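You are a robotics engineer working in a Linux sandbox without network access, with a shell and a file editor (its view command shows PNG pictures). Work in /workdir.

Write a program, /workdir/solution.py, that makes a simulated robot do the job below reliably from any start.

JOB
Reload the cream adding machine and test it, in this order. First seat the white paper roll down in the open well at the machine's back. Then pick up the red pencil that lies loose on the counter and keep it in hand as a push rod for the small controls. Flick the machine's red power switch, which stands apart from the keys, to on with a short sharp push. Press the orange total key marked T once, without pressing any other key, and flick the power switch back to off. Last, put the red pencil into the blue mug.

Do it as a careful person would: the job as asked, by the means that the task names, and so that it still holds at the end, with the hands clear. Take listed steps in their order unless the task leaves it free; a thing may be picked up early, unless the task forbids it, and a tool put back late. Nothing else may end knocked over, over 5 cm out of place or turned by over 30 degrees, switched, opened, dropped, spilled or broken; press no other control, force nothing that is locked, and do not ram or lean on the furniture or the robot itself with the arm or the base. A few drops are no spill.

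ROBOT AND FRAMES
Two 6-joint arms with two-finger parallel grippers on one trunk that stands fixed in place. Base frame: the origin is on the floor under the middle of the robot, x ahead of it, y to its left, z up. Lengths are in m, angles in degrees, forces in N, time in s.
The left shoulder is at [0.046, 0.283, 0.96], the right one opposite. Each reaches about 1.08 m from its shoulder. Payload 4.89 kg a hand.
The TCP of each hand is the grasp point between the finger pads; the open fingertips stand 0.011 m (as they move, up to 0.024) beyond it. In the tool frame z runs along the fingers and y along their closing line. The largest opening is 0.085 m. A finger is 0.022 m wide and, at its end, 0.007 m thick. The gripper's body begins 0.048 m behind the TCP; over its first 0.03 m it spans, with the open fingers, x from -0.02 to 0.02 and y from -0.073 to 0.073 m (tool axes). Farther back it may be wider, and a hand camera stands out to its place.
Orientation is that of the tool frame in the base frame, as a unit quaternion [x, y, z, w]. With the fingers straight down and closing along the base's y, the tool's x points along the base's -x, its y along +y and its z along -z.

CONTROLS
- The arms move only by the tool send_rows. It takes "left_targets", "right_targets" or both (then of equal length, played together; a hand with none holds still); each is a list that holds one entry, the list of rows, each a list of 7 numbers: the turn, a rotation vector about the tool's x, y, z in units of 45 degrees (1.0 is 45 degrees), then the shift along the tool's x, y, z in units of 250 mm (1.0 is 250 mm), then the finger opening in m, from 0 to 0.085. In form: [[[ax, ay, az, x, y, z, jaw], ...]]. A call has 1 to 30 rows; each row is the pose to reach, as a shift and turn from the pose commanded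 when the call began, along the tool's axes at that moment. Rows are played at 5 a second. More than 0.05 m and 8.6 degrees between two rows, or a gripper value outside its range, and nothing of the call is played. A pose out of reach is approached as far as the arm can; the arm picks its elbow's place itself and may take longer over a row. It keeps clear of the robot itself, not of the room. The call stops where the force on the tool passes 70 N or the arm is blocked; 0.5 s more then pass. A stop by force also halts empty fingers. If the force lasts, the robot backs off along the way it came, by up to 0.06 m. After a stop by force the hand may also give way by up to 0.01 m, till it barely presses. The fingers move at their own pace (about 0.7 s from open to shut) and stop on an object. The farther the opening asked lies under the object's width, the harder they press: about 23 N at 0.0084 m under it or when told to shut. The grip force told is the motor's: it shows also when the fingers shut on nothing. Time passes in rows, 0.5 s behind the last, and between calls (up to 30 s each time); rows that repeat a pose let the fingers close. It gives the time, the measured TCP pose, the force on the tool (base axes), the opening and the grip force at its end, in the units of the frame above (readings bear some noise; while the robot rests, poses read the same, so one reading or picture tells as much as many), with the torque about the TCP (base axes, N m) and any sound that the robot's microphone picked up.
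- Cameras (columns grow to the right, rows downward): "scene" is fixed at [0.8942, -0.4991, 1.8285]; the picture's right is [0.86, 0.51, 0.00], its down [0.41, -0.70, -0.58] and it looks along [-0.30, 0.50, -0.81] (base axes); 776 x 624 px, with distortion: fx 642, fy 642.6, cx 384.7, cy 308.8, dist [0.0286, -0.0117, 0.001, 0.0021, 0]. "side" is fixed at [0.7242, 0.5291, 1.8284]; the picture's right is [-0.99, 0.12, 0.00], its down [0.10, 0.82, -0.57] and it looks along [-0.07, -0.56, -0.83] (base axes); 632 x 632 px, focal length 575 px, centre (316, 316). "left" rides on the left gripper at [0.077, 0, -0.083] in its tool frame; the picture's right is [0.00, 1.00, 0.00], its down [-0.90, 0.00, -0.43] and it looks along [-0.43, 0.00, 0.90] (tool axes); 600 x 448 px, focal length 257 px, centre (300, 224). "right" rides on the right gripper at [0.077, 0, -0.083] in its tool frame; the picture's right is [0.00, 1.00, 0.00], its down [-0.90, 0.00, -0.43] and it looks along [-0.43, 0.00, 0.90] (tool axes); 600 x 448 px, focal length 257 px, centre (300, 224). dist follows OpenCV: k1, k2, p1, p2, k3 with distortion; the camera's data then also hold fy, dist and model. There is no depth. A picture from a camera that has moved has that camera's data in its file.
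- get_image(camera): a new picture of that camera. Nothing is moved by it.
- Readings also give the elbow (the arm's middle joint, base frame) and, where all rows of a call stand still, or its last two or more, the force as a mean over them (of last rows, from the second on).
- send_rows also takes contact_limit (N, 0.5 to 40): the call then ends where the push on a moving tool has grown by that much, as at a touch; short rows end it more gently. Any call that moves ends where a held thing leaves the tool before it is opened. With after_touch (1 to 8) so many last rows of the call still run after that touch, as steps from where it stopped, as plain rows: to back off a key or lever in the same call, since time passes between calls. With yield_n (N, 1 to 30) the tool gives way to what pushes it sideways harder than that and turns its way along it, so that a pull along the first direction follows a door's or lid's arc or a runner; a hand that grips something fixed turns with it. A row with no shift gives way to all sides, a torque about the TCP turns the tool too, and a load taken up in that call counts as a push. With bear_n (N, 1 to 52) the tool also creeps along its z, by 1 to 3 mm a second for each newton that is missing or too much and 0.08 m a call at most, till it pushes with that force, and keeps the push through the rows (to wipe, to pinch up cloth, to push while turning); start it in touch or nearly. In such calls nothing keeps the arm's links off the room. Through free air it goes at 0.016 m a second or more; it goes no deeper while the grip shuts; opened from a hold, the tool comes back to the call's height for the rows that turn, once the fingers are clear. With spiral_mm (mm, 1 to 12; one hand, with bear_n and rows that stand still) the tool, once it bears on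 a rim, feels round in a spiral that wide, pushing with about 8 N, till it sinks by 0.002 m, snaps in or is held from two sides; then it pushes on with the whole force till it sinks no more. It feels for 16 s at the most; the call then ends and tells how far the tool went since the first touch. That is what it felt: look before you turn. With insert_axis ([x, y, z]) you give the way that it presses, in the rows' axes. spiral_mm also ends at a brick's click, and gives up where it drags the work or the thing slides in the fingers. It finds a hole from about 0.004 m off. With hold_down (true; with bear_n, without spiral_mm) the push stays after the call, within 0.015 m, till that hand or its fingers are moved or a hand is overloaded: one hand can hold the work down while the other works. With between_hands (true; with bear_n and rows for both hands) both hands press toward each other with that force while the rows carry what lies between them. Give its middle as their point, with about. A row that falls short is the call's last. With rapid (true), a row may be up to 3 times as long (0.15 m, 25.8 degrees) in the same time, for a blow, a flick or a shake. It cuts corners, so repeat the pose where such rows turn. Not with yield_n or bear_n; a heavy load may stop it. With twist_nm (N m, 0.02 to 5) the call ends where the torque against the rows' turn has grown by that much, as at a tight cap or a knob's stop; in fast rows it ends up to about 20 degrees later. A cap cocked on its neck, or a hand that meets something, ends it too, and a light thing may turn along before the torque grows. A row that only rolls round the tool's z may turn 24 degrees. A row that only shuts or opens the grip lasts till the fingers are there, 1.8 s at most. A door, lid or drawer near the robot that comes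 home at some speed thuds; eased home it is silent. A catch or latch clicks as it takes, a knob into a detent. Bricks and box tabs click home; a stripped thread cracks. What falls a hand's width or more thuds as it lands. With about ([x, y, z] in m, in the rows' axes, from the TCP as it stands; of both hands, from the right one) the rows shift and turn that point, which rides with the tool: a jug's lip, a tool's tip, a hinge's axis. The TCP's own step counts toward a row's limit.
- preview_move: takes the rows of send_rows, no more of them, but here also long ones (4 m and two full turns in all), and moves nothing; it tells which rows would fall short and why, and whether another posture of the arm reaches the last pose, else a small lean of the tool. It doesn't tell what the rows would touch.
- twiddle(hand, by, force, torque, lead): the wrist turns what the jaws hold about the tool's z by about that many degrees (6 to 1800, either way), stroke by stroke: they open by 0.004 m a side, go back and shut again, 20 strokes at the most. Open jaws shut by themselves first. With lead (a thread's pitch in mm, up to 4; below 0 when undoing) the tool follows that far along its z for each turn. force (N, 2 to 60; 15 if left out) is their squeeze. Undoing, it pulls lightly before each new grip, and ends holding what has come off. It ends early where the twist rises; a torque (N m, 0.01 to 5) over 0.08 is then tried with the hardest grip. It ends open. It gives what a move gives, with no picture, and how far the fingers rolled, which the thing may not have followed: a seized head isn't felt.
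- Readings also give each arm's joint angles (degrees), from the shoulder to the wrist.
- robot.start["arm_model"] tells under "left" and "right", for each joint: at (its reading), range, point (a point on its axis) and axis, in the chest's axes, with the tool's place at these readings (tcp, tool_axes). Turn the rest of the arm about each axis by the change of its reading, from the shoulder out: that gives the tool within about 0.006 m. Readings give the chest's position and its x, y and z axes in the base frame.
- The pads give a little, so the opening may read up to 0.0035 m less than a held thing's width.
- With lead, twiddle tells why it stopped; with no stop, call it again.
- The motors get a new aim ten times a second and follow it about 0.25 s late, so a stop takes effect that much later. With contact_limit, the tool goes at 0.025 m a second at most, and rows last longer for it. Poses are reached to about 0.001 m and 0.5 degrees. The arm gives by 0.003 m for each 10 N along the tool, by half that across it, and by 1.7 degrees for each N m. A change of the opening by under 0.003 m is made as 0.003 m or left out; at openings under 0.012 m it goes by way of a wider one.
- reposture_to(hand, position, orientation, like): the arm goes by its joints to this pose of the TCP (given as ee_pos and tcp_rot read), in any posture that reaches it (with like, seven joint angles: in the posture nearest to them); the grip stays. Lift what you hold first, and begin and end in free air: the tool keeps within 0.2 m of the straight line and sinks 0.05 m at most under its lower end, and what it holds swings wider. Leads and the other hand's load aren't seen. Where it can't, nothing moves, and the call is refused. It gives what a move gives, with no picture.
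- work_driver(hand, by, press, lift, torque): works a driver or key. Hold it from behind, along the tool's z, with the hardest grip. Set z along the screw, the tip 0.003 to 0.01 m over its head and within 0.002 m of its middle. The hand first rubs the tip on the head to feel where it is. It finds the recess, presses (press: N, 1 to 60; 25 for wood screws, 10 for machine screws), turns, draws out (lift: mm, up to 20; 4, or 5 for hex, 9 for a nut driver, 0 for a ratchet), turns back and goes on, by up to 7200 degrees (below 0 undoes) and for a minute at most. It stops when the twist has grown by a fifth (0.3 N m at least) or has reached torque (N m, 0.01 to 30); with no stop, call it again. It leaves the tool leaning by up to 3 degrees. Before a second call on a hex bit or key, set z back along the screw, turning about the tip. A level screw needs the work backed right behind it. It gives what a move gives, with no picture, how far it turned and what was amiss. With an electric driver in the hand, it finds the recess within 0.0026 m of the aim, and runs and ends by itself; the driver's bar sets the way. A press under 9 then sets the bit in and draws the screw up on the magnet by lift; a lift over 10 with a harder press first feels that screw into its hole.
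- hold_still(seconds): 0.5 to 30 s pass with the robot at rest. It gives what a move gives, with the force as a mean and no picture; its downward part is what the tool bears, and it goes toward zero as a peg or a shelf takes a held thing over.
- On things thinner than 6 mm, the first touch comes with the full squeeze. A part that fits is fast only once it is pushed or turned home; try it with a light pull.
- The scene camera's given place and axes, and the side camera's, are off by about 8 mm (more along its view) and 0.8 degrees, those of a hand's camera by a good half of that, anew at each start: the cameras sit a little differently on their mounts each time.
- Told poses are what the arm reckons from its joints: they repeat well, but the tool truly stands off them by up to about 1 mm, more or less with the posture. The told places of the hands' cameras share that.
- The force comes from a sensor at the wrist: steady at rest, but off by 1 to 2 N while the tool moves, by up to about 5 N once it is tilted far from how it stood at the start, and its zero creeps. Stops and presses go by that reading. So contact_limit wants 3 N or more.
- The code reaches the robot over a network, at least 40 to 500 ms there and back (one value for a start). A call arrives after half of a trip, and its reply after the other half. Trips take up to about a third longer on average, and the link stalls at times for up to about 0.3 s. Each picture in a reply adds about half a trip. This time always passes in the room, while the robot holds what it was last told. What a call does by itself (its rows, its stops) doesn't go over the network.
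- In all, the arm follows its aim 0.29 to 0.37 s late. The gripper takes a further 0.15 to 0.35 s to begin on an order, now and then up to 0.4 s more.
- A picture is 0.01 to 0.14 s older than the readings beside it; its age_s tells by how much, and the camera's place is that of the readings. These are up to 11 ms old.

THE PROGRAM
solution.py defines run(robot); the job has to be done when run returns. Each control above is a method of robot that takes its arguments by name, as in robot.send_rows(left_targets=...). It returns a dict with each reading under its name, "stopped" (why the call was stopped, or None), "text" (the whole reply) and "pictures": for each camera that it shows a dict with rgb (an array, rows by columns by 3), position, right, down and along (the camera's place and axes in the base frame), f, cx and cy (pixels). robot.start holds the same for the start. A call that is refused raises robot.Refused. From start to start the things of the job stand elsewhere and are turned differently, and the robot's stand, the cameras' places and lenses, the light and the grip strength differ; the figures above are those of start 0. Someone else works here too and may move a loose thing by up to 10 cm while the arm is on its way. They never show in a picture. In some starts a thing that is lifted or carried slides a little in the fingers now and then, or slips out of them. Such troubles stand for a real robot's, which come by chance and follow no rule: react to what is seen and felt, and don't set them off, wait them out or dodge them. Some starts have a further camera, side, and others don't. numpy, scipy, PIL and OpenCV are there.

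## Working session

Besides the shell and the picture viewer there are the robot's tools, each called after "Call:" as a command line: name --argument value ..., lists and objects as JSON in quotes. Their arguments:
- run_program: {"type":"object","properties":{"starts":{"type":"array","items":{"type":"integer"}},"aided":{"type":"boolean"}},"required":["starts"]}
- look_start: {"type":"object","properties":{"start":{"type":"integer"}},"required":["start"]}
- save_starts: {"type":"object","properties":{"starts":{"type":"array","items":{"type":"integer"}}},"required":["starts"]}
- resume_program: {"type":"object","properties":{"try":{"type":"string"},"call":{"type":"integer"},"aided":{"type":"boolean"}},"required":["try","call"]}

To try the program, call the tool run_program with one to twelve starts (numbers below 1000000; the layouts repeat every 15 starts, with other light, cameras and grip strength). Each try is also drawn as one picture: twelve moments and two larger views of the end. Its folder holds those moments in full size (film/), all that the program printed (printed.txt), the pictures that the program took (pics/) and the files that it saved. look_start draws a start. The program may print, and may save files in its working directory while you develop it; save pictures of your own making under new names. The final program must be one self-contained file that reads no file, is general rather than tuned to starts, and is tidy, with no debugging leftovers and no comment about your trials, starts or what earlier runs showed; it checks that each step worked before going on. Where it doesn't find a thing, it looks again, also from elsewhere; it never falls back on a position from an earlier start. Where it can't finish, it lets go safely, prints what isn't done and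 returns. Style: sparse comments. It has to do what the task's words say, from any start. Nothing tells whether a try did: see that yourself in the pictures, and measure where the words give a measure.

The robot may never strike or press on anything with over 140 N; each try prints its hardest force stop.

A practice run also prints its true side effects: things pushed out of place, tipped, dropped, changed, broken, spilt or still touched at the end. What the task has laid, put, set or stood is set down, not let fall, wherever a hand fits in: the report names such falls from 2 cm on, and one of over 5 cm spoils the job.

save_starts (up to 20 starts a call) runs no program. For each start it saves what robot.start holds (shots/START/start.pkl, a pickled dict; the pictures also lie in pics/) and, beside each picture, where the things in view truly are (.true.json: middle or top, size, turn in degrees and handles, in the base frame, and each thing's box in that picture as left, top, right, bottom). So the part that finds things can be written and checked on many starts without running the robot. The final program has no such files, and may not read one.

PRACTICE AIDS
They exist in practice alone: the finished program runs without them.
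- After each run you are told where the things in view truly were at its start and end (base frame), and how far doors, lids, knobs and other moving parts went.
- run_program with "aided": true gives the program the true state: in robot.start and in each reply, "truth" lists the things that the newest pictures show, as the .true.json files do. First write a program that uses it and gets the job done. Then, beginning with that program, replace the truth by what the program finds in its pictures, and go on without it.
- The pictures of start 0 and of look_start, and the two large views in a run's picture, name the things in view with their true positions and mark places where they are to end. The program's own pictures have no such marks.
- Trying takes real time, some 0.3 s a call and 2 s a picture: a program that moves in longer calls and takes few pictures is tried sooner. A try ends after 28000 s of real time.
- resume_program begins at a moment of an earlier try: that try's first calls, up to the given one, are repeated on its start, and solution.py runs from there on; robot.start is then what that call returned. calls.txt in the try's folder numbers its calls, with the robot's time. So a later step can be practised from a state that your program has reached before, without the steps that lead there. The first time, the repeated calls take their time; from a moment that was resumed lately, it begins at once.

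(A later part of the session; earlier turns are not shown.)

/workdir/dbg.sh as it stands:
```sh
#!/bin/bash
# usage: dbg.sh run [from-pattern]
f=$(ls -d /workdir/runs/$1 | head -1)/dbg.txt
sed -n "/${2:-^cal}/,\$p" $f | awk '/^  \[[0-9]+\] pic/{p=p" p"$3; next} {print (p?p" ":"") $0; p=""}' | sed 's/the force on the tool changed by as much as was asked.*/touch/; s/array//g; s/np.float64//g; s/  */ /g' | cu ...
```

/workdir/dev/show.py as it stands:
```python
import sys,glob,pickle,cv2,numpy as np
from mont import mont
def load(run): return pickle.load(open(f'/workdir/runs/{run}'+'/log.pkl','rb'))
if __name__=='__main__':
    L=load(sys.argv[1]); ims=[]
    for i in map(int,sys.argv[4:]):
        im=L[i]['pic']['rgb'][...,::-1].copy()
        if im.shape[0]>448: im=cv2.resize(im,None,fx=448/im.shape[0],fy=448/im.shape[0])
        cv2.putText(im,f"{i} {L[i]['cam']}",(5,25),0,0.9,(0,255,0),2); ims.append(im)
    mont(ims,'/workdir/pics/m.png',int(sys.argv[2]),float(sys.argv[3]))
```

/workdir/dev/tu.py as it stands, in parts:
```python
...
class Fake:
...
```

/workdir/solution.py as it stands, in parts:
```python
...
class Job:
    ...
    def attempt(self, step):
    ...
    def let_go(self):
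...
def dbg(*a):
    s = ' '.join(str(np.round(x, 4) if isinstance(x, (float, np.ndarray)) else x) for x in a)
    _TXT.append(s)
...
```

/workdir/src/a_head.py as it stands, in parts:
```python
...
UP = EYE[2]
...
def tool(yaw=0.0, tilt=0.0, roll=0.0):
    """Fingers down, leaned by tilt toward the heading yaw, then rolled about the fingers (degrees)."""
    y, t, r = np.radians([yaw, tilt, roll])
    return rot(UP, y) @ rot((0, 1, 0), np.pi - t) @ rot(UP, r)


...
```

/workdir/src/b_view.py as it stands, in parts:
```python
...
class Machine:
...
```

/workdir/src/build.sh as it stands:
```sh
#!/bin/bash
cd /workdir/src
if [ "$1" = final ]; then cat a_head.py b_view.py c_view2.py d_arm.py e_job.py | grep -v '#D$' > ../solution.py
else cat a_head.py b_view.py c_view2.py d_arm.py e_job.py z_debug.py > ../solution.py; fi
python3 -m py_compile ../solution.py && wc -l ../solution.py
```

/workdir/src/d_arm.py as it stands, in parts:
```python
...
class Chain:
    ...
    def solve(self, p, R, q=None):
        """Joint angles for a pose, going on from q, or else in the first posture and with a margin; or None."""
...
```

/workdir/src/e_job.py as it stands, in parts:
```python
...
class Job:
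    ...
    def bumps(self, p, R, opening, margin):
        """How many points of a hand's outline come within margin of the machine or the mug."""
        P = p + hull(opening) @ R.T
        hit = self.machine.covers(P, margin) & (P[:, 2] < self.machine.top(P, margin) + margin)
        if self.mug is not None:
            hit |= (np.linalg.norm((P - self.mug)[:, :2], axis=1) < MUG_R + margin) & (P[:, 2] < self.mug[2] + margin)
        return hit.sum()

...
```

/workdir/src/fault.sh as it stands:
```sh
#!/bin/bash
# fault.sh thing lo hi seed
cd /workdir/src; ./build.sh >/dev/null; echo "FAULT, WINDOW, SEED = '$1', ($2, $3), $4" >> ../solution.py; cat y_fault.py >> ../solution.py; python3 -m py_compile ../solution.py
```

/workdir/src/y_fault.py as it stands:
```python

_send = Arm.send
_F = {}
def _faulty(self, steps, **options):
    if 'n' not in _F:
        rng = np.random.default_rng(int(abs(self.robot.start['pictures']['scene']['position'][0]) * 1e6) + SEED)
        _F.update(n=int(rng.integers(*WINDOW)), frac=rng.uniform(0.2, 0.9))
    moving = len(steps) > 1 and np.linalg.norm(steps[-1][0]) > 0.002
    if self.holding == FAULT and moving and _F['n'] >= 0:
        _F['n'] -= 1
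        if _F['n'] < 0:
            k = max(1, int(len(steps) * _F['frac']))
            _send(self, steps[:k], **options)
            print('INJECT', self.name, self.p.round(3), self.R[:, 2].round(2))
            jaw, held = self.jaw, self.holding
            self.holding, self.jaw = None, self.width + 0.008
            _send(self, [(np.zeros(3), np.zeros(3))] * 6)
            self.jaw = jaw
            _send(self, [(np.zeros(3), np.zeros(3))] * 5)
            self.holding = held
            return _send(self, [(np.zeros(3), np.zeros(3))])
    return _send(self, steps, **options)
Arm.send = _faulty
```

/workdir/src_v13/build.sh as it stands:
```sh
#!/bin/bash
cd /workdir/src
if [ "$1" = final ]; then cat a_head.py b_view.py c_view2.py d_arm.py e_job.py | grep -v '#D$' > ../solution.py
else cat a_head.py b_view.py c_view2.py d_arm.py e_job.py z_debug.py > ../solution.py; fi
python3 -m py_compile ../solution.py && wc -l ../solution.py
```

Call:
run_program --starts '[14,12,11]' --aided true

```text
start 14: the program ran to its end; ended at 318 s after 157 calls; force stops 0; side effects: none; picture: runs/025_start14/film.png
truly, at the start (base frame, m): paper roll middle [0.738, 0.359, 0.909], turned -9.0 degrees; adding machine roll well top [1.008, 0.12, 0.896], turned -90.0 degrees; pencil middle [0.877, -0.052, 0.883], turned -174.0 degrees; adding machine switch middle [0.87, 0.064, 0.921], slid to 0.0 (shut 0.0, open 0.012); adding machine total key middle [0.792, 0.096, 0.917], slid to -0.0 (shut 0.0, open 0.003); mug middle [0.705, -0.26, 0.927], turned 133.0 degrees
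truly, at the end (base frame, m): paper roll middle [0.738, 0.359, 0.909], turned -9.0 degrees; adding machine roll well top [1.008, 0.12, 0.896], turned -90.0 degrees; pencil middle [0.735, -0.262, 0.96], turned 36.0 degrees; adding machine switch middle [0.87, 0.064, 0.921], slid to 0.0 (shut 0.0, open 0.012); adding machine total key middle [0.792, 0.096, 0.917], slid to -0.0 (shut 0.0, open 0.003); mug middle [0.705, -0.26, 0.927], turned 133.0 degrees; luggage tag pouch middle [0.73, -0.41, 0.88], turned -90.0 degrees
truly, parts that move: adding machine switch slides from 0 (shut) to 12 (open) mm: 0 at the start, 0 to 0 on the way, 0 at the end; adding machine total key slides from 0 (shut) to 3 (open) mm: -0 at the start, -0 to -0 on the way, -0 at the end; adding machine three key slides from 0 (shut) to 3 (open) mm: -0 at the start, -0 to -0 on the way, -0 at the end; adding machine two key slides from 0 (shut) to 3 (open) mm: -0 at the start, -0 to -0 on the way, -0 at the end; adding machine six key slides from 0 (shut) to 3 (open) mm: -0 at the start, -0 to -0 on the way, -0 at the end; adding machine five key slides from 0 (shut) to 3 (open) mm: -0 at the start, -0 to -0 on the way, -0 at the end; adding machine zero key slides from 0 (shut) to 3 (open) mm: -0 at the start, -0 to -0 on the way, -0 at the end; adding machine plus key slides from 0 (shut) to 3 (open) mm: -0 at the start, -0 to -0 on the way, -0 at the end
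setup True [([0.962, -0.079, 0.883], -174.0)]
held

start 12: the program ran to its end; ended at 302 s after 149 calls; force stops 0; side effects: none; picture: runs/025_start12/film.png
truly, at the start (base frame, m): paper roll middle [0.747, 0.335, 0.909], turned 12.0 degrees; adding machine roll well top [1.008, 0.12, 0.896], turned -90.0 degrees; pencil middle [0.842, -0.067, 0.883], turned 6.0 degrees; adding machine switch middle [0.87, 0.064, 0.921], slid to 0.0 (shut 0.0, open 0.012); adding machine total key middle [0.792, 0.096, 0.917], slid to -0.0 (shut 0.0, open 0.003); mug middle [0.698, -0.162, 0.927], turned 0.0 degrees; blank card middle [0.735, 0.32, 0.88], turned -90.0 degrees; adding machine zero key middle [0.792, 0.154, 0.917], slid to -0.0 (shut 0.0, open 0.003); adding machine one key middle [0.818, 0.18, 0.917], slid to -0.0 (shut 0.0, open 0.003)
truly, at the end (base frame, m): paper roll middle [0.747, 0.335, 0.909], turned 12.0 degrees; adding machine roll well top [1.008, 0.12, 0.896], turned -90.0 degrees; pencil middle [0.698, -0.153, 0.961], turned -145.0 degrees; adding machine switch middle [0.87, 0.064, 0.921], slid to 0.0 (shut 0.0, open 0.012); adding machine total key middle [0.792, 0.096, 0.917], slid to -0.0 (shut 0.0, open 0.003); mug middle [0.698, -0.163, 0.927], turned 0.0 degrees; luggage tag pouch middle [0.73, -0.41, 0.88], turned -90.0 degrees; blank card middle [0.735, 0.32, 0.88], turned -90.0 degrees; recipe card middle [0.715, -0.59, 0.88], turned -90.0 degrees; typewriter l key middle [0.792, 0.538, 0.926], slid to -0.0 (shut 0.0, open 0.005); typewriter m key middle [0.767, 0.577, 0.913], slid to -0.0 (shut 0.0, open 0.005)
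truly, parts that move: adding machine switch slides from 0 (shut) to 12 (open) mm: 0 at the start, 0 to 0 on the way, 0 at the end; adding machine total key slides from 0 (shut) to 3 (open) mm: -0 at the start, -0 to -0 on the way, -0 at the end; adding machine zero key slides from 0 (shut) to 3 (open) mm: -0 at the start, -0 to -0 on the way, -0 at the end; adding machine one key slides from 0 (shut) to 3 (open) mm: -0 at the start, -0 to -0 on the way, -0 at the end; adding machine three key slides from 0 (shut) to 3 (open) mm: -0 at the start, -0 to -0 on the way, -0 at the end; adding machine six key slides from 0 (shut) to 3 (open) mm: -0 at the start, -0 to -0 on the way, -0 at the end; adding machine two key slides from 0 (shut) to 3 (open) mm: -0 at the start, -0 to -0 on the way, -0 at the end; adding machine plus key slides from 0 (shut) to 3 (open) mm: -0 at the start, -0 to -0 on the way, -0 at the end
setup True [([0.942, -0.079, 0.883], 7.0)]
held

start 11: the program ran to its end; ended at 280 s after 145 calls; force stops 0; side effects: none; picture: runs/025_start11/film.png
truly, at the start (base frame, m): paper roll middle [0.75, 0.35, 0.909], turned 0.0 degrees; adding machine roll well top [1.008, 0.12, 0.896], turned -90.0 degrees; pencil middle [0.826, -0.014, 0.883], turned -7.0 degrees; adding machine switch middle [0.87, 0.064, 0.921], slid to 0.0 (shut 0.0, open 0.012); adding machine total key middle [0.792, 0.096, 0.917], slid to -0.0 (shut 0.0, open 0.003); mug middle [0.698, -0.291, 0.927], turned 91.0 degrees
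truly, at the end (base frame, m): paper roll middle [0.75, 0.35, 0.909], turned 0.0 degrees; adding machine roll well top [1.008, 0.12, 0.896], turned -90.0 degrees; pencil middle [0.716, -0.299, 0.961], turned -143.0 degrees; adding machine switch middle [0.87, 0.064, 0.921], slid to 0.0 (shut 0.0, open 0.012); adding machine total key middle [0.792, 0.096, 0.917], slid to -0.0 (shut 0.0, open 0.003); mug middle [0.698, -0.291, 0.927], turned 91.0 degrees; luggage tag pouch middle [0.73, -0.41, 0.88], turned -90.0 degrees; blank card middle [0.735, 0.32, 0.88], turned -90.0 degrees
truly, parts that move: adding machine switch slides from 0 (shut) to 12 (open) mm: 0 at the start, 0 to 0 on the way, 0 at the end; adding machine total key slides from 0 (shut) to 3 (open) mm: -0 at the start, -0 to -0 on the way, -0 at the end; adding machine three key slides from 0 (shut) to 3 (open) mm: -0 at the start, -0 to -0 on the way, -0 at the end; adding machine two key slides from 0 (shut) to 3 (open) mm: -0 at the start, -0 to -0 on the way, -0 at the end; adding machine six key slides from 0 (shut) to 3 (open) mm: -0 at the start, -0 to -0 on the way, -0 at the end; adding machine five key slides from 0 (shut) to 3 (open) mm: -0 at the start, -0 to -0 on the way, -0 at the end; adding machine plus key slides from 0 (shut) to 3 (open) mm: -0 at the start, -0 to -0 on the way, -0 at the end; adding machine zero key slides from 0 (shut) to 3 (open) mm: -0 at the start, -0 to -0 on the way, -0 at the end
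setup True [([0.926, -0.064, 0.883], -6.0)]
held
```

```bash
cd /workdir; for s in 14 12 11; do echo == $s; ./dbg.sh 025_start$s "^cal" 130 | grep '==\|drag\|grasp\|stopped\|touch' | head -20; done
```

```text
== 14
drag 2.6 right [ 0.8669 -0.049 0.9115] [ 0.4045 0.0425 -0.9135] [-0.1045 0.9945 -0. ] [ 0.084 -0.027 0. ]
 [46 t=90.2] stopped in row 7 (right hand): touch
 p13 drag 3.6 right [ 0.9279 -0.068 0.9115] [ 0.4045 0.0425 -0.9135] [-0.1045 0.9945 -0. ] [ 0.023 -0.008 0. ]
 [54 t=123.9] stopped in row 8 (right hand): touch
 p14 p15 == switch on
grasp 9.8 right 1 [ 0.9496 -0.0796 0.9077] [ 0.3402 0.0351 -0.9397] 6
drag 3.6 right [ 0.9516 -0.0754 0.9139] [ 0.4046 0.0417 -0.9135] [-0.1026 0.9947 -0. ] [-0.0869 0.0233 0. ]
 [90 t=192.4] stopped in row 12 (right hand): touch
grasp 2.3 right 1 [ 0.8313 -0.0607 0.9057] [ 0. 0. -1.] 0
 [107 t=228.4] stopped in row 13 (right hand): touch
touch True [ 0.0412 -0.4069 -1.0204]
 [148 t=300.8] stopped in row 14 (right hand): touch
== 12
drag 1.6 right [ 0.8319 -0.064 0.9115] [ 0.4045 0.0425 -0.9135] [-0.1045 0.9945 -0. ] [ 0.1 -0.012 0. ]
 [44 t=87.0] stopped in row 8 (right hand): touch
 p13 drag 2.6 right [ 0.9128 -0.0732 0.9115] [ 0.4037 0.0496 -0.9135] [-0.1219 0.9925 -0. ] [ 0.019 -0.003 0. ]
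 [53 t=118.4] stopped in row 9 (right hand): touch
 p14 p15 == switch on
grasp 11.4 right 0 [ 0.8883 -0.0855 0.9055] [ 0.2066 0.0234 -0.9781] 13
drag 2.6 right [ 0.9351 -0.0761 0.9121] [ 0.4042 0.0457 -0.9135] [-0.1123 0.9937 -0. ] [-0.0869 0.0233 0. ]
 [84 t=180.7] stopped in row 10 (right hand): touch
grasp 1.0 right 0 [ 0.8229 -0.06 0.9039] [ 0. 0. -1.] 0
 [101 t=216.1] stopped in row 12 (right hand): touch
touch True [-0.2768 -0.1771 -0.114 ]
 [140 t=285.8] stopped in row 11 (right hand): touch
== 11
drag 1.2 right [ 0.7992 -0.0107 0.9116] [ 0.2064 -0.0253 -0.9781] [ 0.1219 0.9925 -0. ] [ 0.1 -0.05 0. ]
 [64 t=124.7] stopped in row 10 (right hand): touch
 p17 drag 1.2 right [ 0.8822 -0.0512 0.9116] [ 0.2068 -0.0217 -0.9781] [ 0.1045 0.9945 -0. ] [ 0.017 -0.01 0. ]
 [72 t=152.5] stopped in row 10 (right hand): touch
 p18 p19 == switch on
grasp 5.4 right 0 [ 0.8711 -0.0576 0.9056] [ 0.2065 -0.0239 -0.9781] 3
 [94 t=189.7] stopped in row 13 (right hand): touch
touch True [-0.3339 0.1066 -0.942 ]
 [135 t=261.7] stopped in row 11 (right hand): touch
```

```bash
cd /workdir; rm -rf src_v14; cp -r src src_v14; echo "approach lines:"; cat runs/*/dbg.txt | grep -c '^approach'; grep -H '^approach.*1000' runs/*/dbg.txt | cut -c1-80; echo "offset False:"; grep -l '^offset False' runs/*/dbg.txt | tr '\n' ' '; src/fault.sh roll 0 7 3; tail -25 solution.py | head -3
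```

```text
approach lines:
82
offset False:
runs/014_start10/dbg.txt runs/020_start14/dbg.txt runs/024_start14/dbg.txt         pickle.dump(_LOG, open('log.pkl', 'wb')); open('dbg.txt', 'w').write('\n'.join(_TXT) + '\n')
FAULT, WINDOW, SEED = 'roll', (0, 7), 3
```

```bash
cd /workdir; cat >> solution.py <<'E'

def _run(robot):
    job = Job(robot)
    job.attempt(job.survey_machine)
    dbg('== roll')
    try:
        job.attempt(job.seat_roll)
        print('seated')
    except Unfinished as e:
        print('FAILED', e)
    job.let_go()
E
python3 -m py_compile solution.py
```

```text
(no output)
```

Call:
run_program --starts '[2,4,8,9,10,11,14,1]' --aided true

```text
start 2: the program ran to its end; ended at 224 s after 118 calls; force stops 0; side effects: none; picture: runs/026_start2/film.png
truly, at the start (base frame, m): paper roll middle [0.736, 0.337, 0.909], turned -52.0 degrees; adding machine roll well top [1.008, 0.12, 0.896], turned -90.0 degrees; pencil middle [0.689, -0.005, 0.883], turned 79.0 degrees; adding machine switch middle [0.87, 0.064, 0.921], slid to 0.0 (shut 0.0, open 0.012); adding machine total key middle [0.792, 0.096, 0.917], slid to -0.0 (shut 0.0, open 0.003); mug middle [0.693, -0.222, 0.927], turned -85.0 degrees
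truly, at the end (base frame, m): paper roll middle [1.007, 0.118, 0.924], turned -64.0 degrees; adding machine roll well top [1.008, 0.12, 0.896], turned -90.0 degrees; pencil middle [0.689, -0.005, 0.883], turned 79.0 degrees; adding machine switch middle [0.87, 0.064, 0.921], slid to 0.0 (shut 0.0, open 0.012); adding machine total key middle [0.792, 0.096, 0.917], slid to -0.0 (shut 0.0, open 0.003); mug middle [0.693, -0.222, 0.927], turned -85.0 degrees; luggage tag pouch middle [0.73, -0.41, 0.88], turned -90.0 degrees
truly, parts that move: adding machine switch slides from 0 (shut) to 12 (open) mm: 0 at the start, 0 to 0 on the way, 0 at the end; adding machine total key slides from 0 (shut) to 3 (open) mm: -0 at the start, -0 to -0 on the way, -0 at the end; adding machine three key slides from 0 (shut) to 3 (open) mm: -0 at the start, -0 to -0 on the way, -0 at the end; adding machine two key slides from 0 (shut) to 3 (open) mm: -0 at the start, -0 to -0 on the way, -0 at the end; adding machine six key slides from 0 (shut) to 3 (open) mm: -0 at the start, -0 to -0 on the way, -0 at the end; adding machine zero key slides from 0 (shut) to 3 (open) mm: -0 at the start, -0 to -0 on the way, -0 at the end; adding machine five key slides from 0 (shut) to 3 (open) mm: -0 at the start, -0 to -0 on the way, -0 at the end; adding machine plus key slides from 0 (shut) to 3 (open) mm: -0 at the start, -0 to -0 on the way, -0 at the end
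INJECT left [0.916 0.285 0.947] [ 0.6   0.16 -0.79]
Trying again: the left hand fell short of [1.01 0.26 0.95].
seated

start 4: the program ran to its end; ended at 206 s after 113 calls; force stops 0; side effects: none; picture: runs/026_start4/film.png
truly, at the start (base frame, m): paper roll middle [0.75, 0.35, 0.909], turned 0.0 degrees; adding machine roll well top [1.008, 0.12, 0.896], turned -90.0 degrees; pencil middle [0.801, -0.007, 0.883], turned -14.0 degrees; adding machine switch middle [0.87, 0.064, 0.921], slid to 0.0 (shut 0.0, open 0.012); adding machine total key middle [0.792, 0.096, 0.917], slid to -0.0 (shut 0.0, open 0.003); mug middle [0.695, -0.126, 0.927], turned -96.0 degrees; luggage tag pouch middle [0.73, -0.41, 0.88], turned -90.0 degrees
truly, at the end (base frame, m): paper roll middle [1.008, 0.12, 0.924], turned -12.0 degrees; adding machine roll well top [1.008, 0.12, 0.896], turned -90.0 degrees; pencil middle [0.801, -0.007, 0.883], turned -14.0 degrees; adding machine switch middle [0.87, 0.064, 0.921], slid to 0.0 (shut 0.0, open 0.012); adding machine total key middle [0.792, 0.096, 0.917], slid to -0.0 (shut 0.0, open 0.003); mug middle [0.695, -0.126, 0.927], turned -96.0 degrees; luggage tag pouch middle [0.73, -0.41, 0.88], turned -90.0 degrees; recipe card middle [0.715, -0.59, 0.88], turned -90.0 degrees
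truly, parts that move: adding machine switch slides from 0 (shut) to 12 (open) mm: 0 at the start, 0 to 0 on the way, 0 at the end; adding machine total key slides from 0 (shut) to 3 (open) mm: -0 at the start, -0 to -0 on the way, -0 at the end; adding machine six key slides from 0 (shut) to 3 (open) mm: -0 at the start, -0 to -0 on the way, -0 at the end; adding machine five key slides from 0 (shut) to 3 (open) mm: -0 at the start, -0 to -0 on the way, -0 at the end; adding machine three key slides from 0 (shut) to 3 (open) mm: -0 at the start, -0 to -0 on the way, -0 at the end; adding machine nine key slides from 0 (shut) to 3 (open) mm: -0 at the start, -0 to -0 on the way, -0 at the end; adding machine two key slides from 0 (shut) to 3 (open) mm: -0 at the start, -0 to -0 on the way, -0 at the end; adding machine minus key slides from 0 (shut) to 3 (open) mm: -0 at the start, -0 to -0 on the way, -0 at the end
INJECT left [0.942 0.284 0.947] [ 0.6   0.15 -0.79]
Trying again: the left hand fell short of [1.01 0.26 0.95].
seated

start 8: the program ran to its end; ended at 168 s after 84 calls; force stops 0; side effects: none; picture: runs/026_start8/film.png
truly, at the start (base frame, m): paper roll middle [0.75, 0.35, 0.909], turned 0.0 degrees; adding machine roll well top [1.008, 0.12, 0.896], turned -90.0 degrees; pencil middle [0.764, -0.051, 0.883], turned -20.0 degrees; adding machine switch middle [0.87, 0.064, 0.921], slid to 0.0 (shut 0.0, open 0.012); adding machine total key middle [0.792, 0.096, 0.917], slid to -0.0 (shut 0.0, open 0.003); mug middle [0.696, -0.263, 0.927], turned -81.0 degrees
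truly, at the end (base frame, m): paper roll middle [1.008, 0.12, 0.924], turned -10.0 degrees; adding machine roll well top [1.008, 0.12, 0.896], turned -90.0 degrees; pencil middle [0.764, -0.051, 0.883], turned -20.0 degrees; adding machine switch middle [0.87, 0.064, 0.921], slid to 0.0 (shut 0.0, open 0.012); adding machine total key middle [0.792, 0.096, 0.917], slid to -0.0 (shut 0.0, open 0.003); mug middle [0.696, -0.263, 0.927], turned -81.0 degrees; luggage tag pouch middle [0.73, -0.41, 0.88], turned -90.0 degrees
truly, parts that move: adding machine switch slides from 0 (shut) to 12 (open) mm: 0 at the start, 0 to 0 on the way, 0 at the end; adding machine total key slides from 0 (shut) to 3 (open) mm: -0 at the start, -0 to -0 on the way, -0 at the end; adding machine three key slides from 0 (shut) to 3 (open) mm: -0 at the start, -0 to -0 on the way, -0 at the end; adding machine two key slides from 0 (shut) to 3 (open) mm: -0 at the start, -0 to -0 on the way, -0 at the end; adding machine six key slides from 0 (shut) to 3 (open) mm: -0 at the start, -0 to -0 on the way, -0 at the end; adding machine five key slides from 0 (shut) to 3 (open) mm: -0 at the start, -0 to -0 on the way, -0 at the end; adding machine zero key slides from 0 (shut) to 3 (open) mm: -0 at the start, -0 to -0 on the way, -0 at the end; adding machine plus key slides from 0 (shut) to 3 (open) mm: -0 at the start, -0 to -0 on the way, -0 at the end
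INJECT left [0.746 0.349 0.931] [ 0.57  0.21 -0.79]
seated

start 9: the program ran to its end; ended at 198 s after 110 calls; force stops 0; side effects: none; picture: runs/026_start9/film.png
truly, at the start (base frame, m): paper roll middle [0.743, 0.408, 0.909], turned 168.0 degrees; adding machine roll well top [1.008, 0.12, 0.896], turned -90.0 degrees; pencil middle [0.736, 0.022, 0.883], turned -83.0 degrees; adding machine switch middle [0.87, 0.064, 0.921], slid to 0.0 (shut 0.0, open 0.012); adding machine total key middle [0.792, 0.096, 0.917], slid to -0.0 (shut 0.0, open 0.003); mug middle [0.7, -0.291, 0.927], turned -132.0 degrees
truly, at the end (base frame, m): paper roll middle [1.007, 0.12, 0.924], turned 163.0 degrees; adding machine roll well top [1.008, 0.12, 0.896], turned -90.0 degrees; pencil middle [0.736, 0.022, 0.883], turned -83.0 degrees; adding machine switch middle [0.87, 0.064, 0.921], slid to 0.0 (shut 0.0, open 0.012); adding machine total key middle [0.792, 0.096, 0.917], slid to -0.0 (shut 0.0, open 0.003); mug middle [0.7, -0.291, 0.927], turned -132.0 degrees
truly, parts that move: adding machine switch slides from 0 (shut) to 12 (open) mm: 0 at the start, 0 to 0 on the way, 0 at the end; adding machine total key slides from 0 (shut) to 3 (open) mm: -0 at the start, -0 to -0 on the way, -0 at the end; adding machine three key slides from 0 (shut) to 3 (open) mm: -0 at the start, -0 to -0 on the way, -0 at the end; adding machine six key slides from 0 (shut) to 3 (open) mm: -0 at the start, -0 to -0 on the way, -0 at the end; adding machine two key slides from 0 (shut) to 3 (open) mm: -0 at the start, -0 to -0 on the way, -0 at the end; adding machine five key slides from 0 (shut) to 3 (open) mm: -0 at the start, -0 to -0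 on the way, -0 at the end; adding machine zero key slides from 0 (shut) to 3 (open) mm: -0 at the start, -0 to -0 on the way, -0 at the end; adding machine plus key slides from 0 (shut) to 3 (open) mm: -0 at the start, -0 to -0 on the way, -0 at the end
INJECT left [0.821 0.361 0.948] [ 0.59  0.18 -0.79]
Trying again: the left hand fell short of [1.01 0.26 0.95].
seated

start 10: the program ran to its end; ended at 255 s after 129 calls; force stops 0; side effects: none; picture: runs/026_start10/film.png
truly, at the start (base frame, m): paper roll middle [0.75, 0.4, 0.909], turned 0.0 degrees; adding machine roll well top [1.008, 0.17, 0.896], turned -90.0 degrees; pencil middle [0.74, 0.127, 0.883], turned 94.0 degrees; adding machine switch middle [0.87, 0.114, 0.921], slid to 0.0 (shut 0.0, open 0.012); adding machine total key middle [0.792, 0.146, 0.917], slid to -0.0 (shut 0.0, open 0.003); mug middle [0.696, -0.136, 0.927], turned -83.0 degrees
truly, at the end (base frame, m): paper roll middle [1.011, 0.319, 0.908], turned -11.0 degrees; adding machine roll well top [1.008, 0.17, 0.896], turned -90.0 degrees; pencil middle [0.74, 0.127, 0.883], turned 94.0 degrees; adding machine switch middle [0.87, 0.114, 0.921], slid to 0.0 (shut 0.0, open 0.012); adding machine total key middle [0.792, 0.146, 0.917], slid to -0.0 (shut 0.0, open 0.003); mug middle [0.696, -0.136, 0.927], turned -83.0 degrees; luggage tag pouch middle [0.73, -0.36, 0.88], turned -90.0 degrees; recipe card middle [0.715, -0.54, 0.88], turned -90.0 degrees
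truly, parts that move: adding machine switch slides from 0 (shut) to 12 (open) mm: 0 at the start, 0 to 0 on the way, 0 at the end; adding machine total key slides from 0 (shut) to 3 (open) mm: -0 at the start, -0 to -0 on the way, -0 at the end; adding machine three key slides from 0 (shut) to 3 (open) mm: -0 at the start, -0 to -0 on the way, -0 at the end; adding machine six key slides from 0 (shut) to 3 (open) mm: -0 at the start, -0 to -0 on the way, -0 at the end; adding machine plus key slides from 0 (shut) to 3 (open) mm: -0 at the start, -0 to -0 on the way, -0 at the end; adding machine minus key slides from 0 (shut) to 3 (open) mm: -0 at the start, -0 to -0 on the way, -0 at the end; adding machine two key slides from 0 (shut) to 3 (open) mm: -0 at the start, -0 to -0 on the way, -0 at the end; adding machine five key slides from 0 (shut) to 3 (open) mm: -0 at the start, -0 to -0 on the way, -0 at the end
INJECT left [1.007 0.313 0.958] [ 0.6   0.13 -0.79]
The roll slipped out of the fingers; looking for it again.
Trying again: there is no room to grip the roll.
Trying again: there is no room to grip the roll.
Trying again: there is no room to grip the roll.
FAILED there is no room to grip the roll

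start 11: the program ran to its end; ended at 194 s after 99 calls; force stops 0; side effects: none; picture: runs/026_start11/film.png
truly, at the start (base frame, m): paper roll middle [0.75, 0.35, 0.909], turned 0.0 degrees; adding machine roll well top [1.008, 0.12, 0.896], turned -90.0 degrees; pencil middle [0.826, -0.014, 0.883], turned -7.0 degrees; adding machine switch middle [0.87, 0.064, 0.921], slid to 0.0 (shut 0.0, open 0.012); adding machine total key middle [0.792, 0.096, 0.917], slid to -0.0 (shut 0.0, open 0.003); mug middle [0.698, -0.291, 0.927], turned 91.0 degrees
truly, at the end (base frame, m): paper roll middle [1.008, 0.12, 0.924], turned -9.0 degrees; adding machine roll well top [1.008, 0.12, 0.896], turned -90.0 degrees; pencil middle [0.826, -0.014, 0.883], turned -7.0 degrees; adding machine switch middle [0.87, 0.064, 0.921], slid to 0.0 (shut 0.0, open 0.012); adding machine total key middle [0.792, 0.096, 0.917], slid to -0.0 (shut 0.0, open 0.003); mug middle [0.698, -0.291, 0.927], turned 91.0 degrees; luggage tag pouch middle [0.73, -0.41, 0.88], turned -90.0 degrees
truly, parts that move: adding machine switch slides from 0 (shut) to 12 (open) mm: 0 at the start, 0 to 0 on the way, 0 at the end; adding machine total key slides from 0 (shut) to 3 (open) mm: -0 at the start, -0 to -0 on the way, -0 at the end; adding machine three key slides from 0 (shut) to 3 (open) mm: -0 at the start, -0 to -0 on the way, -0 at the end; adding machine two key slides from 0 (shut) to 3 (open) mm: -0 at the start, -0 to -0 on the way, -0 at the end; adding machine six key slides from 0 (shut) to 3 (open) mm: -0 at the start, -0 to -0 on the way, -0 at the end; adding machine five key slides from 0 (shut) to 3 (open) mm: -0 at the start, -0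 to -0 on the way, -0 at the end; adding machine plus key slides from 0 (shut) to 3 (open) mm: -0 at the start, -0 to -0 on the way, -0 at the end; adding machine zero key slides from 0 (shut) to 3 (open) mm: -0 at the start, -0 to -0 on the way, -0 at the end
INJECT left [1.002 0.118 0.94 ] [ 0.6   0.12 -0.79]
seated

start 14: the program ran to its end; ended at 143 s after 77 calls; force stops 0; side effects: none; picture: runs/026_start14/film.png
truly, at the start (base frame, m): paper roll middle [0.738, 0.359, 0.909], turned -9.0 degrees; adding machine roll well top [1.008, 0.12, 0.896], turned -90.0 degrees; pencil middle [0.877, -0.052, 0.883], turned -174.0 degrees; adding machine switch middle [0.87, 0.064, 0.921], slid to 0.0 (shut 0.0, open 0.012); adding machine total key middle [0.792, 0.096, 0.917], slid to -0.0 (shut 0.0, open 0.003); mug middle [0.705, -0.26, 0.927], turned 133.0 degrees
truly, at the end (base frame, m): paper roll middle [1.006, 0.16, 0.924], turned -14.0 degrees; adding machine roll well top [1.008, 0.12, 0.896], turned -90.0 degrees; pencil middle [0.877, -0.052, 0.883], turned -174.0 degrees; adding machine switch middle [0.87, 0.064, 0.921], slid to 0.0 (shut 0.0, open 0.012); adding machine total key middle [0.792, 0.096, 0.917], slid to -0.0 (shut 0.0, open 0.003); mug middle [0.705, -0.26, 0.927], turned 133.0 degrees; luggage tag pouch middle [0.73, -0.41, 0.88], turned -90.0 degrees
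truly, parts that move: adding machine switch slides from 0 (shut) to 12 (open) mm: 0 at the start, 0 to 0 on the way, 0 at the end; adding machine total key slides from 0 (shut) to 3 (open) mm: -0 at the start, -0 to -0 on the way, -0 at the end; adding machine three key slides from 0 (shut) to 3 (open) mm: -0 at the start, -0 to -0 on the way, -0 at the end; adding machine two key slides from 0 (shut) to 3 (open) mm: -0 at the start, -0 to -0 on the way, -0 at the end; adding machine six key slides from 0 (shut) to 3 (open) mm: -0 at the start, -0 to -0 on the way, -0 at the end; adding machine five key slides from 0 (shut) to 3 (open) mm: -0 at the start, -0 to -0 on the way, -0 at the end; adding machine zero key slides from 0 (shut) to 3 (open) mm: -0 at the start, -0 to -0 on the way, -0 at the end; adding machine plus key slides from 0 (shut) to 3 (open) mm: -0 at the start, -0 to -0 on the way, -0 at the end
INJECT left [1.006 0.164 0.985] [ 0.6   0.12 -0.79]
The roll slipped out of the fingers; looking for it again.
seated

start 1: the program ran to its end; ended at 152 s after 80 calls; force stops 0; side effects: none; picture: runs/026_start1/film.png
truly, at the start (base frame, m): paper roll middle [0.727, 0.39, 0.909], turned -133.0 degrees; adding machine roll well top [1.008, 0.17, 0.896], turned -90.0 degrees; pencil middle [0.803, -0.014, 0.883], turned -13.0 degrees; adding machine switch middle [0.87, 0.114, 0.921], slid to 0.0 (shut 0.0, open 0.012); adding machine total key middle [0.792, 0.146, 0.917], slid to -0.0 (shut 0.0, open 0.003); mug middle [0.697, -0.144, 0.927], turned 118.0 degrees; blank card middle [0.735, 0.37, 0.88], turned -90.0 degrees
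truly, at the end (base frame, m): paper roll middle [1.008, 0.172, 0.924], turned -141.0 degrees; adding machine roll well top [1.008, 0.17, 0.896], turned -90.0 degrees; pencil middle [0.803, -0.014, 0.883], turned -13.0 degrees; adding machine switch middle [0.87, 0.114, 0.921], slid to 0.0 (shut 0.0, open 0.012); adding machine total key middle [0.792, 0.146, 0.917], slid to -0.0 (shut 0.0, open 0.003); mug middle [0.697, -0.144, 0.927], turned 118.0 degrees; blank card middle [0.735, 0.37, 0.88], turned -90.0 degrees; luggage tag pouch middle [0.73, -0.36, 0.88], turned -90.0 degrees; recipe card middle [0.715, -0.54, 0.88], turned -90.0 degrees
truly, parts that move: adding machine switch slides from 0 (shut) to 12 (open) mm: 0 at the start, 0 to 0 on the way, 0 at the end; adding machine total key slides from 0 (shut) to 3 (open) mm: -0 at the start, -0 to -0 on the way, -0 at the end; adding machine three key slides from 0 (shut) to 3 (open) mm: -0 at the start, -0 to -0 on the way, -0 at the end; adding machine six key slides from 0 (shut) to 3 (open) mm: -0 at the start, -0 to -0 on the way, -0 at the end; adding machine two key slides from 0 (shut) to 3 (open) mm: -0 at the start, -0 to -0 on the way, -0 at the end; adding machine five key slides from 0 (shut) to 3 (open) mm: -0 at the start, -0 to -0 on the way, -0 at the end; adding machine plus key slides from 0 (shut) to 3 (open) mm: -0 at the start, -0 to -0 on the way, -0 at the end; adding machine minus key slides from 0 (shut) to 3 (open) mm: -0 at the start, -0 to -0 on the way, -0 at the end
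seated
```

```bash
cd /workdir; ./dbg.sh 026_start10 "== roll" 130 | tail -12; ./dbg.sh 026_start2 "== roll" 130 | sed -n 5,30p; src/build.sh; cd dev; cat > tr.py <<'E'
from tu import *
st=pickle.load(open('/workdir/shots/10/start.pkl','rb')); job=Job(Fake(st)); job.machine=Machine([0.792,0.146,0.92,0]); arm=job.left
for middle in ([1.011,0.319,0.9085],[0.95,0.31,0.9085],[1.03,0.30,0.9085]):
  middle=np.array(middle)
  for tilt in (38,46):
    out=[]
    for yaw in (20,35,10,50,0,-10,-20):
        R=tool(yaw,tilt,180); p=middle+0.0105*UP-0.008*R[:,2]
        j=[arm.chain.solve(x,R) for x in (p,p-0.07*R[:,2],p+0.06*UP)]
        out.append(f"{yaw}:"+''.join('x' if q is None else ('+' if q[-1]>0 else '-') for q in j)+f" b{job.bumps(p,R,0.08,0.003)}/{job.bumps(p,R,0.07,0.003)}")
    print(middle,tilt,out)
E
python3 tr.py; python3 show.py 026_start10 3 0.9 $(grep -o 'pic [0-9]* \(left\|scene\)' ../runs/026_start10/dbg.txt | awk '{print $2}' | tail -3 | tr '\n' ' ')
```

```text
settle [-1.1 -1. -2.3] 0.4288
 p26 p27 p28 core 1.12 (([1.0108, 0.3183, 0.9373]), (0.01353749999999998), (0.00012292407273060748))
 p29 core 1.36 (([1.0113, 0.3184, 0.9373]), (0.013699999999999981), (0.00010816530089022367))
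roll top [1.0113 0.3182 0.9366] 0.0001 0.0137
settle [-1.25 0.3016 -2.247 ] 0.1594
 p30 follow [-0.2217 -0.1074 0. 0.3114]
 p31 p32 p33 core 1.12 (([1.0106, 0.3187, 0.9373]), (0.013599999999999984), (5.149360470975858e-05))
 p34 core 1.35 (([1.0115, 0.3187, 0.9373]), (0.013691666666666645), (0.00010358726930299407))
roll top [1.0114 0.3185 0.9362] 0.0002 0.0138
settle [ 1.25 -1.1984 -2.647 ] 0.4424
 p35 follow [-0.2713 -0.3223 0. 0.6076]
time {'send_rows': 440, 'get_image': 38} cpu 16
settle [ 1.7858 -2.3767 -2.6343] 0.4183
 p12 follow [-0.0475 -0.0666 0. 0.2636]
 p13 approach [-0.2211 0.3367 0. ]
 p14 approach [0.3494 0.0408 0. ]
settle [-92.591 24.0711 0.6839] 2.9071
 [65 t=120.2] stopped in row 16 (left hand): touch
 p15 p16 p17 core 1.27 (([0.7373, 0.3345, 0.9373]), (0.013833333333333316), (9.847292072551773e-05))
 p18 core 1.34 (([0.737 , 0.3351, 0.9373]), (0.013779166666666644), (8.967973680416162e-05))
roll top [0.7369 0.3349 0.9384] 0.0002 0.0137
settle [-2.7142 1.1233 -1.2343] 0.5269
 p19 follow [-0.0332 0.0357 0. -1.2953]
 p20 approach [-0.4519 0.3853 0. ]
 p21 approach [ 0.5592 -0.1082 0. ]
settle [-0.0578 0.1779 2.6116] 0.5255
 p22 follow [-0.0497 -0.0093 0. -1.9717]
 p23 in hand [-0.3314 -0.2317 0.9387] 0.0701
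 p24 in hand [0.2544 0.2512 0.5526] 0.0674
 [104 t=194.9] stopped in row 3 (left hand): touch
down 0 [215.0814 23.6905 -23.4037] [-2.1 0.7 -2.1]
 p25 follow [ 0.1867 -0.0048 0. -0.3903]
 p26 core 1.07 (([1.0062, 0.1168, 0.9533]), (0.013679166666666649), (0.00011719718419330111))
 p27 core 1.37 (([1.0068, 0.1169, 0.9533]), (0.013816666666666646), (8.683682027245554e-05))
roll top [1.0068 0.1167 0.9528] 0.0002 0.0139
time {'send_rows': 408, 'get_image': 27} cpu 12
1559 ../solution.py
[1.011  0.319  0.9085] 38 ['20:--- b1/1', '35:--- b1/1', '10:xxx b1/1', '50:--- b1/1', '0:xxx b2/2', '-10:+++ b1/0', '-20:+++ b0/0']
[1.011  0.319  0.9085] 46 ['20:--- b1/1', '35:--- b1/1', '10:xxx b1/1', '50:--- b1/1', '0:xxx b2/2', '-10:+++ b1/0', '-20:+++ b0/0']
[0.95   0.31   0.9085] 38 ['20:--- b5/4', '35:--- b3/2', '10:--- b6/4', '50:--- b2/2', '0:xxx b5/2', '-10:+++ b5/2', '-20:+++ b3/1']
[0.95   0.31   0.9085] 46 ['20:--- b5/4', '35:--- b3/3', '10:xxx b6/4', '50:--- b2/2', '0:xxx b5/2', '-10:+++ b5/2', '-20:+++ b2/0']
[1.03   0.3    0.9085] 38 ['20:--- b5/3', '35:--- b3/2', '10:--- b6/4', '50:--x b0/0', '0:xxx b6/6', '-10:+++ b6/5', '-20:+++ b7/5']
[1.03   0.3    0.9085] 46 ['20:--- b5/3', '35:--- b2/2', '10:x-x b6/4', '50:--- b0/0', '0:xxx b6/6', '-10:+++ b7/6', '-20:+++ b7/6']
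```

View /workdir/pics/m.png

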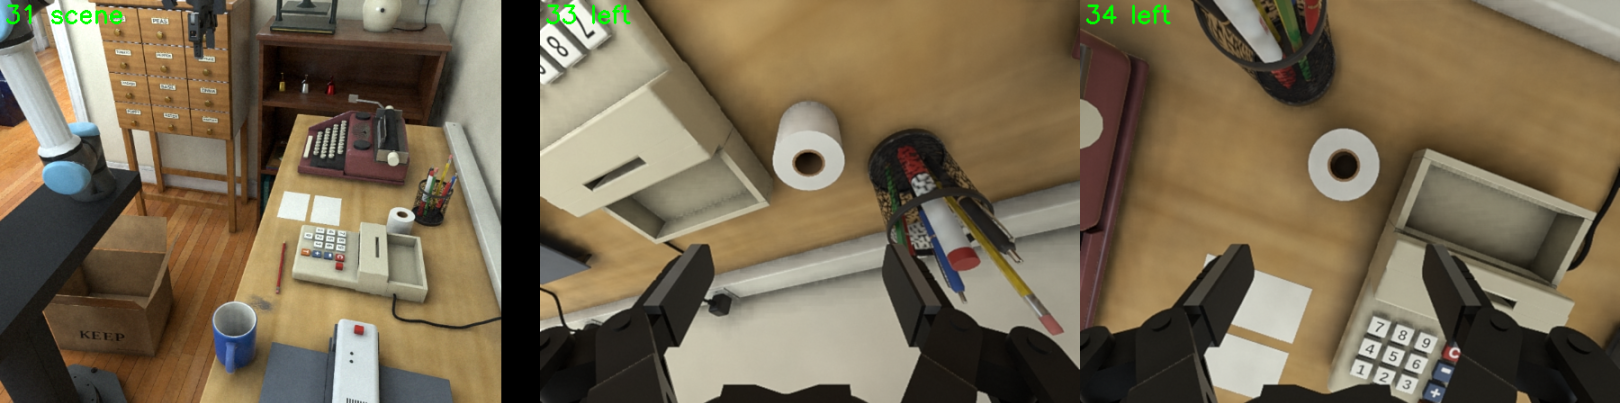

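```bash
cd /workdir; ls; wc -l src/*.py; cat src/build.sh src/fault.sh
```

```text
__pycache__
dbg.sh
dev
pics
runs
shots
solution.py
src
src_v13
src_v14
start0
summ.py
   78 src/a_head.py
  275 src/b_view.py
   83 src/c_view2.py
  197 src/d_arm.py
  895 src/e_job.py
   29 src/x_shift.py
   23 src/y_fault.py
   31 src/z_debug.py
 1611 total
#!/bin/bash
cd /workdir/src
if [ "$1" = final ]; then cat a_head.py b_view.py c_view2.py d_arm.py e_job.py | grep -v '#D$' > ../solution.py
else cat a_head.py b_view.py c_view2.py d_arm.py e_job.py z_debug.py > ../solution.py; fi
python3 -m py_compile ../solution.py && wc -l ../solution.py
#!/bin/bash
# fault.sh thing lo hi seed
cd /workdir/src; ./build.sh >/dev/null; echo "FAULT, WINDOW, SEED = '$1', ($2, $3), $4" >> ../solution.py; cat y_fault.py >> ../solution.py; python3 -m py_compile ../solution.py
```

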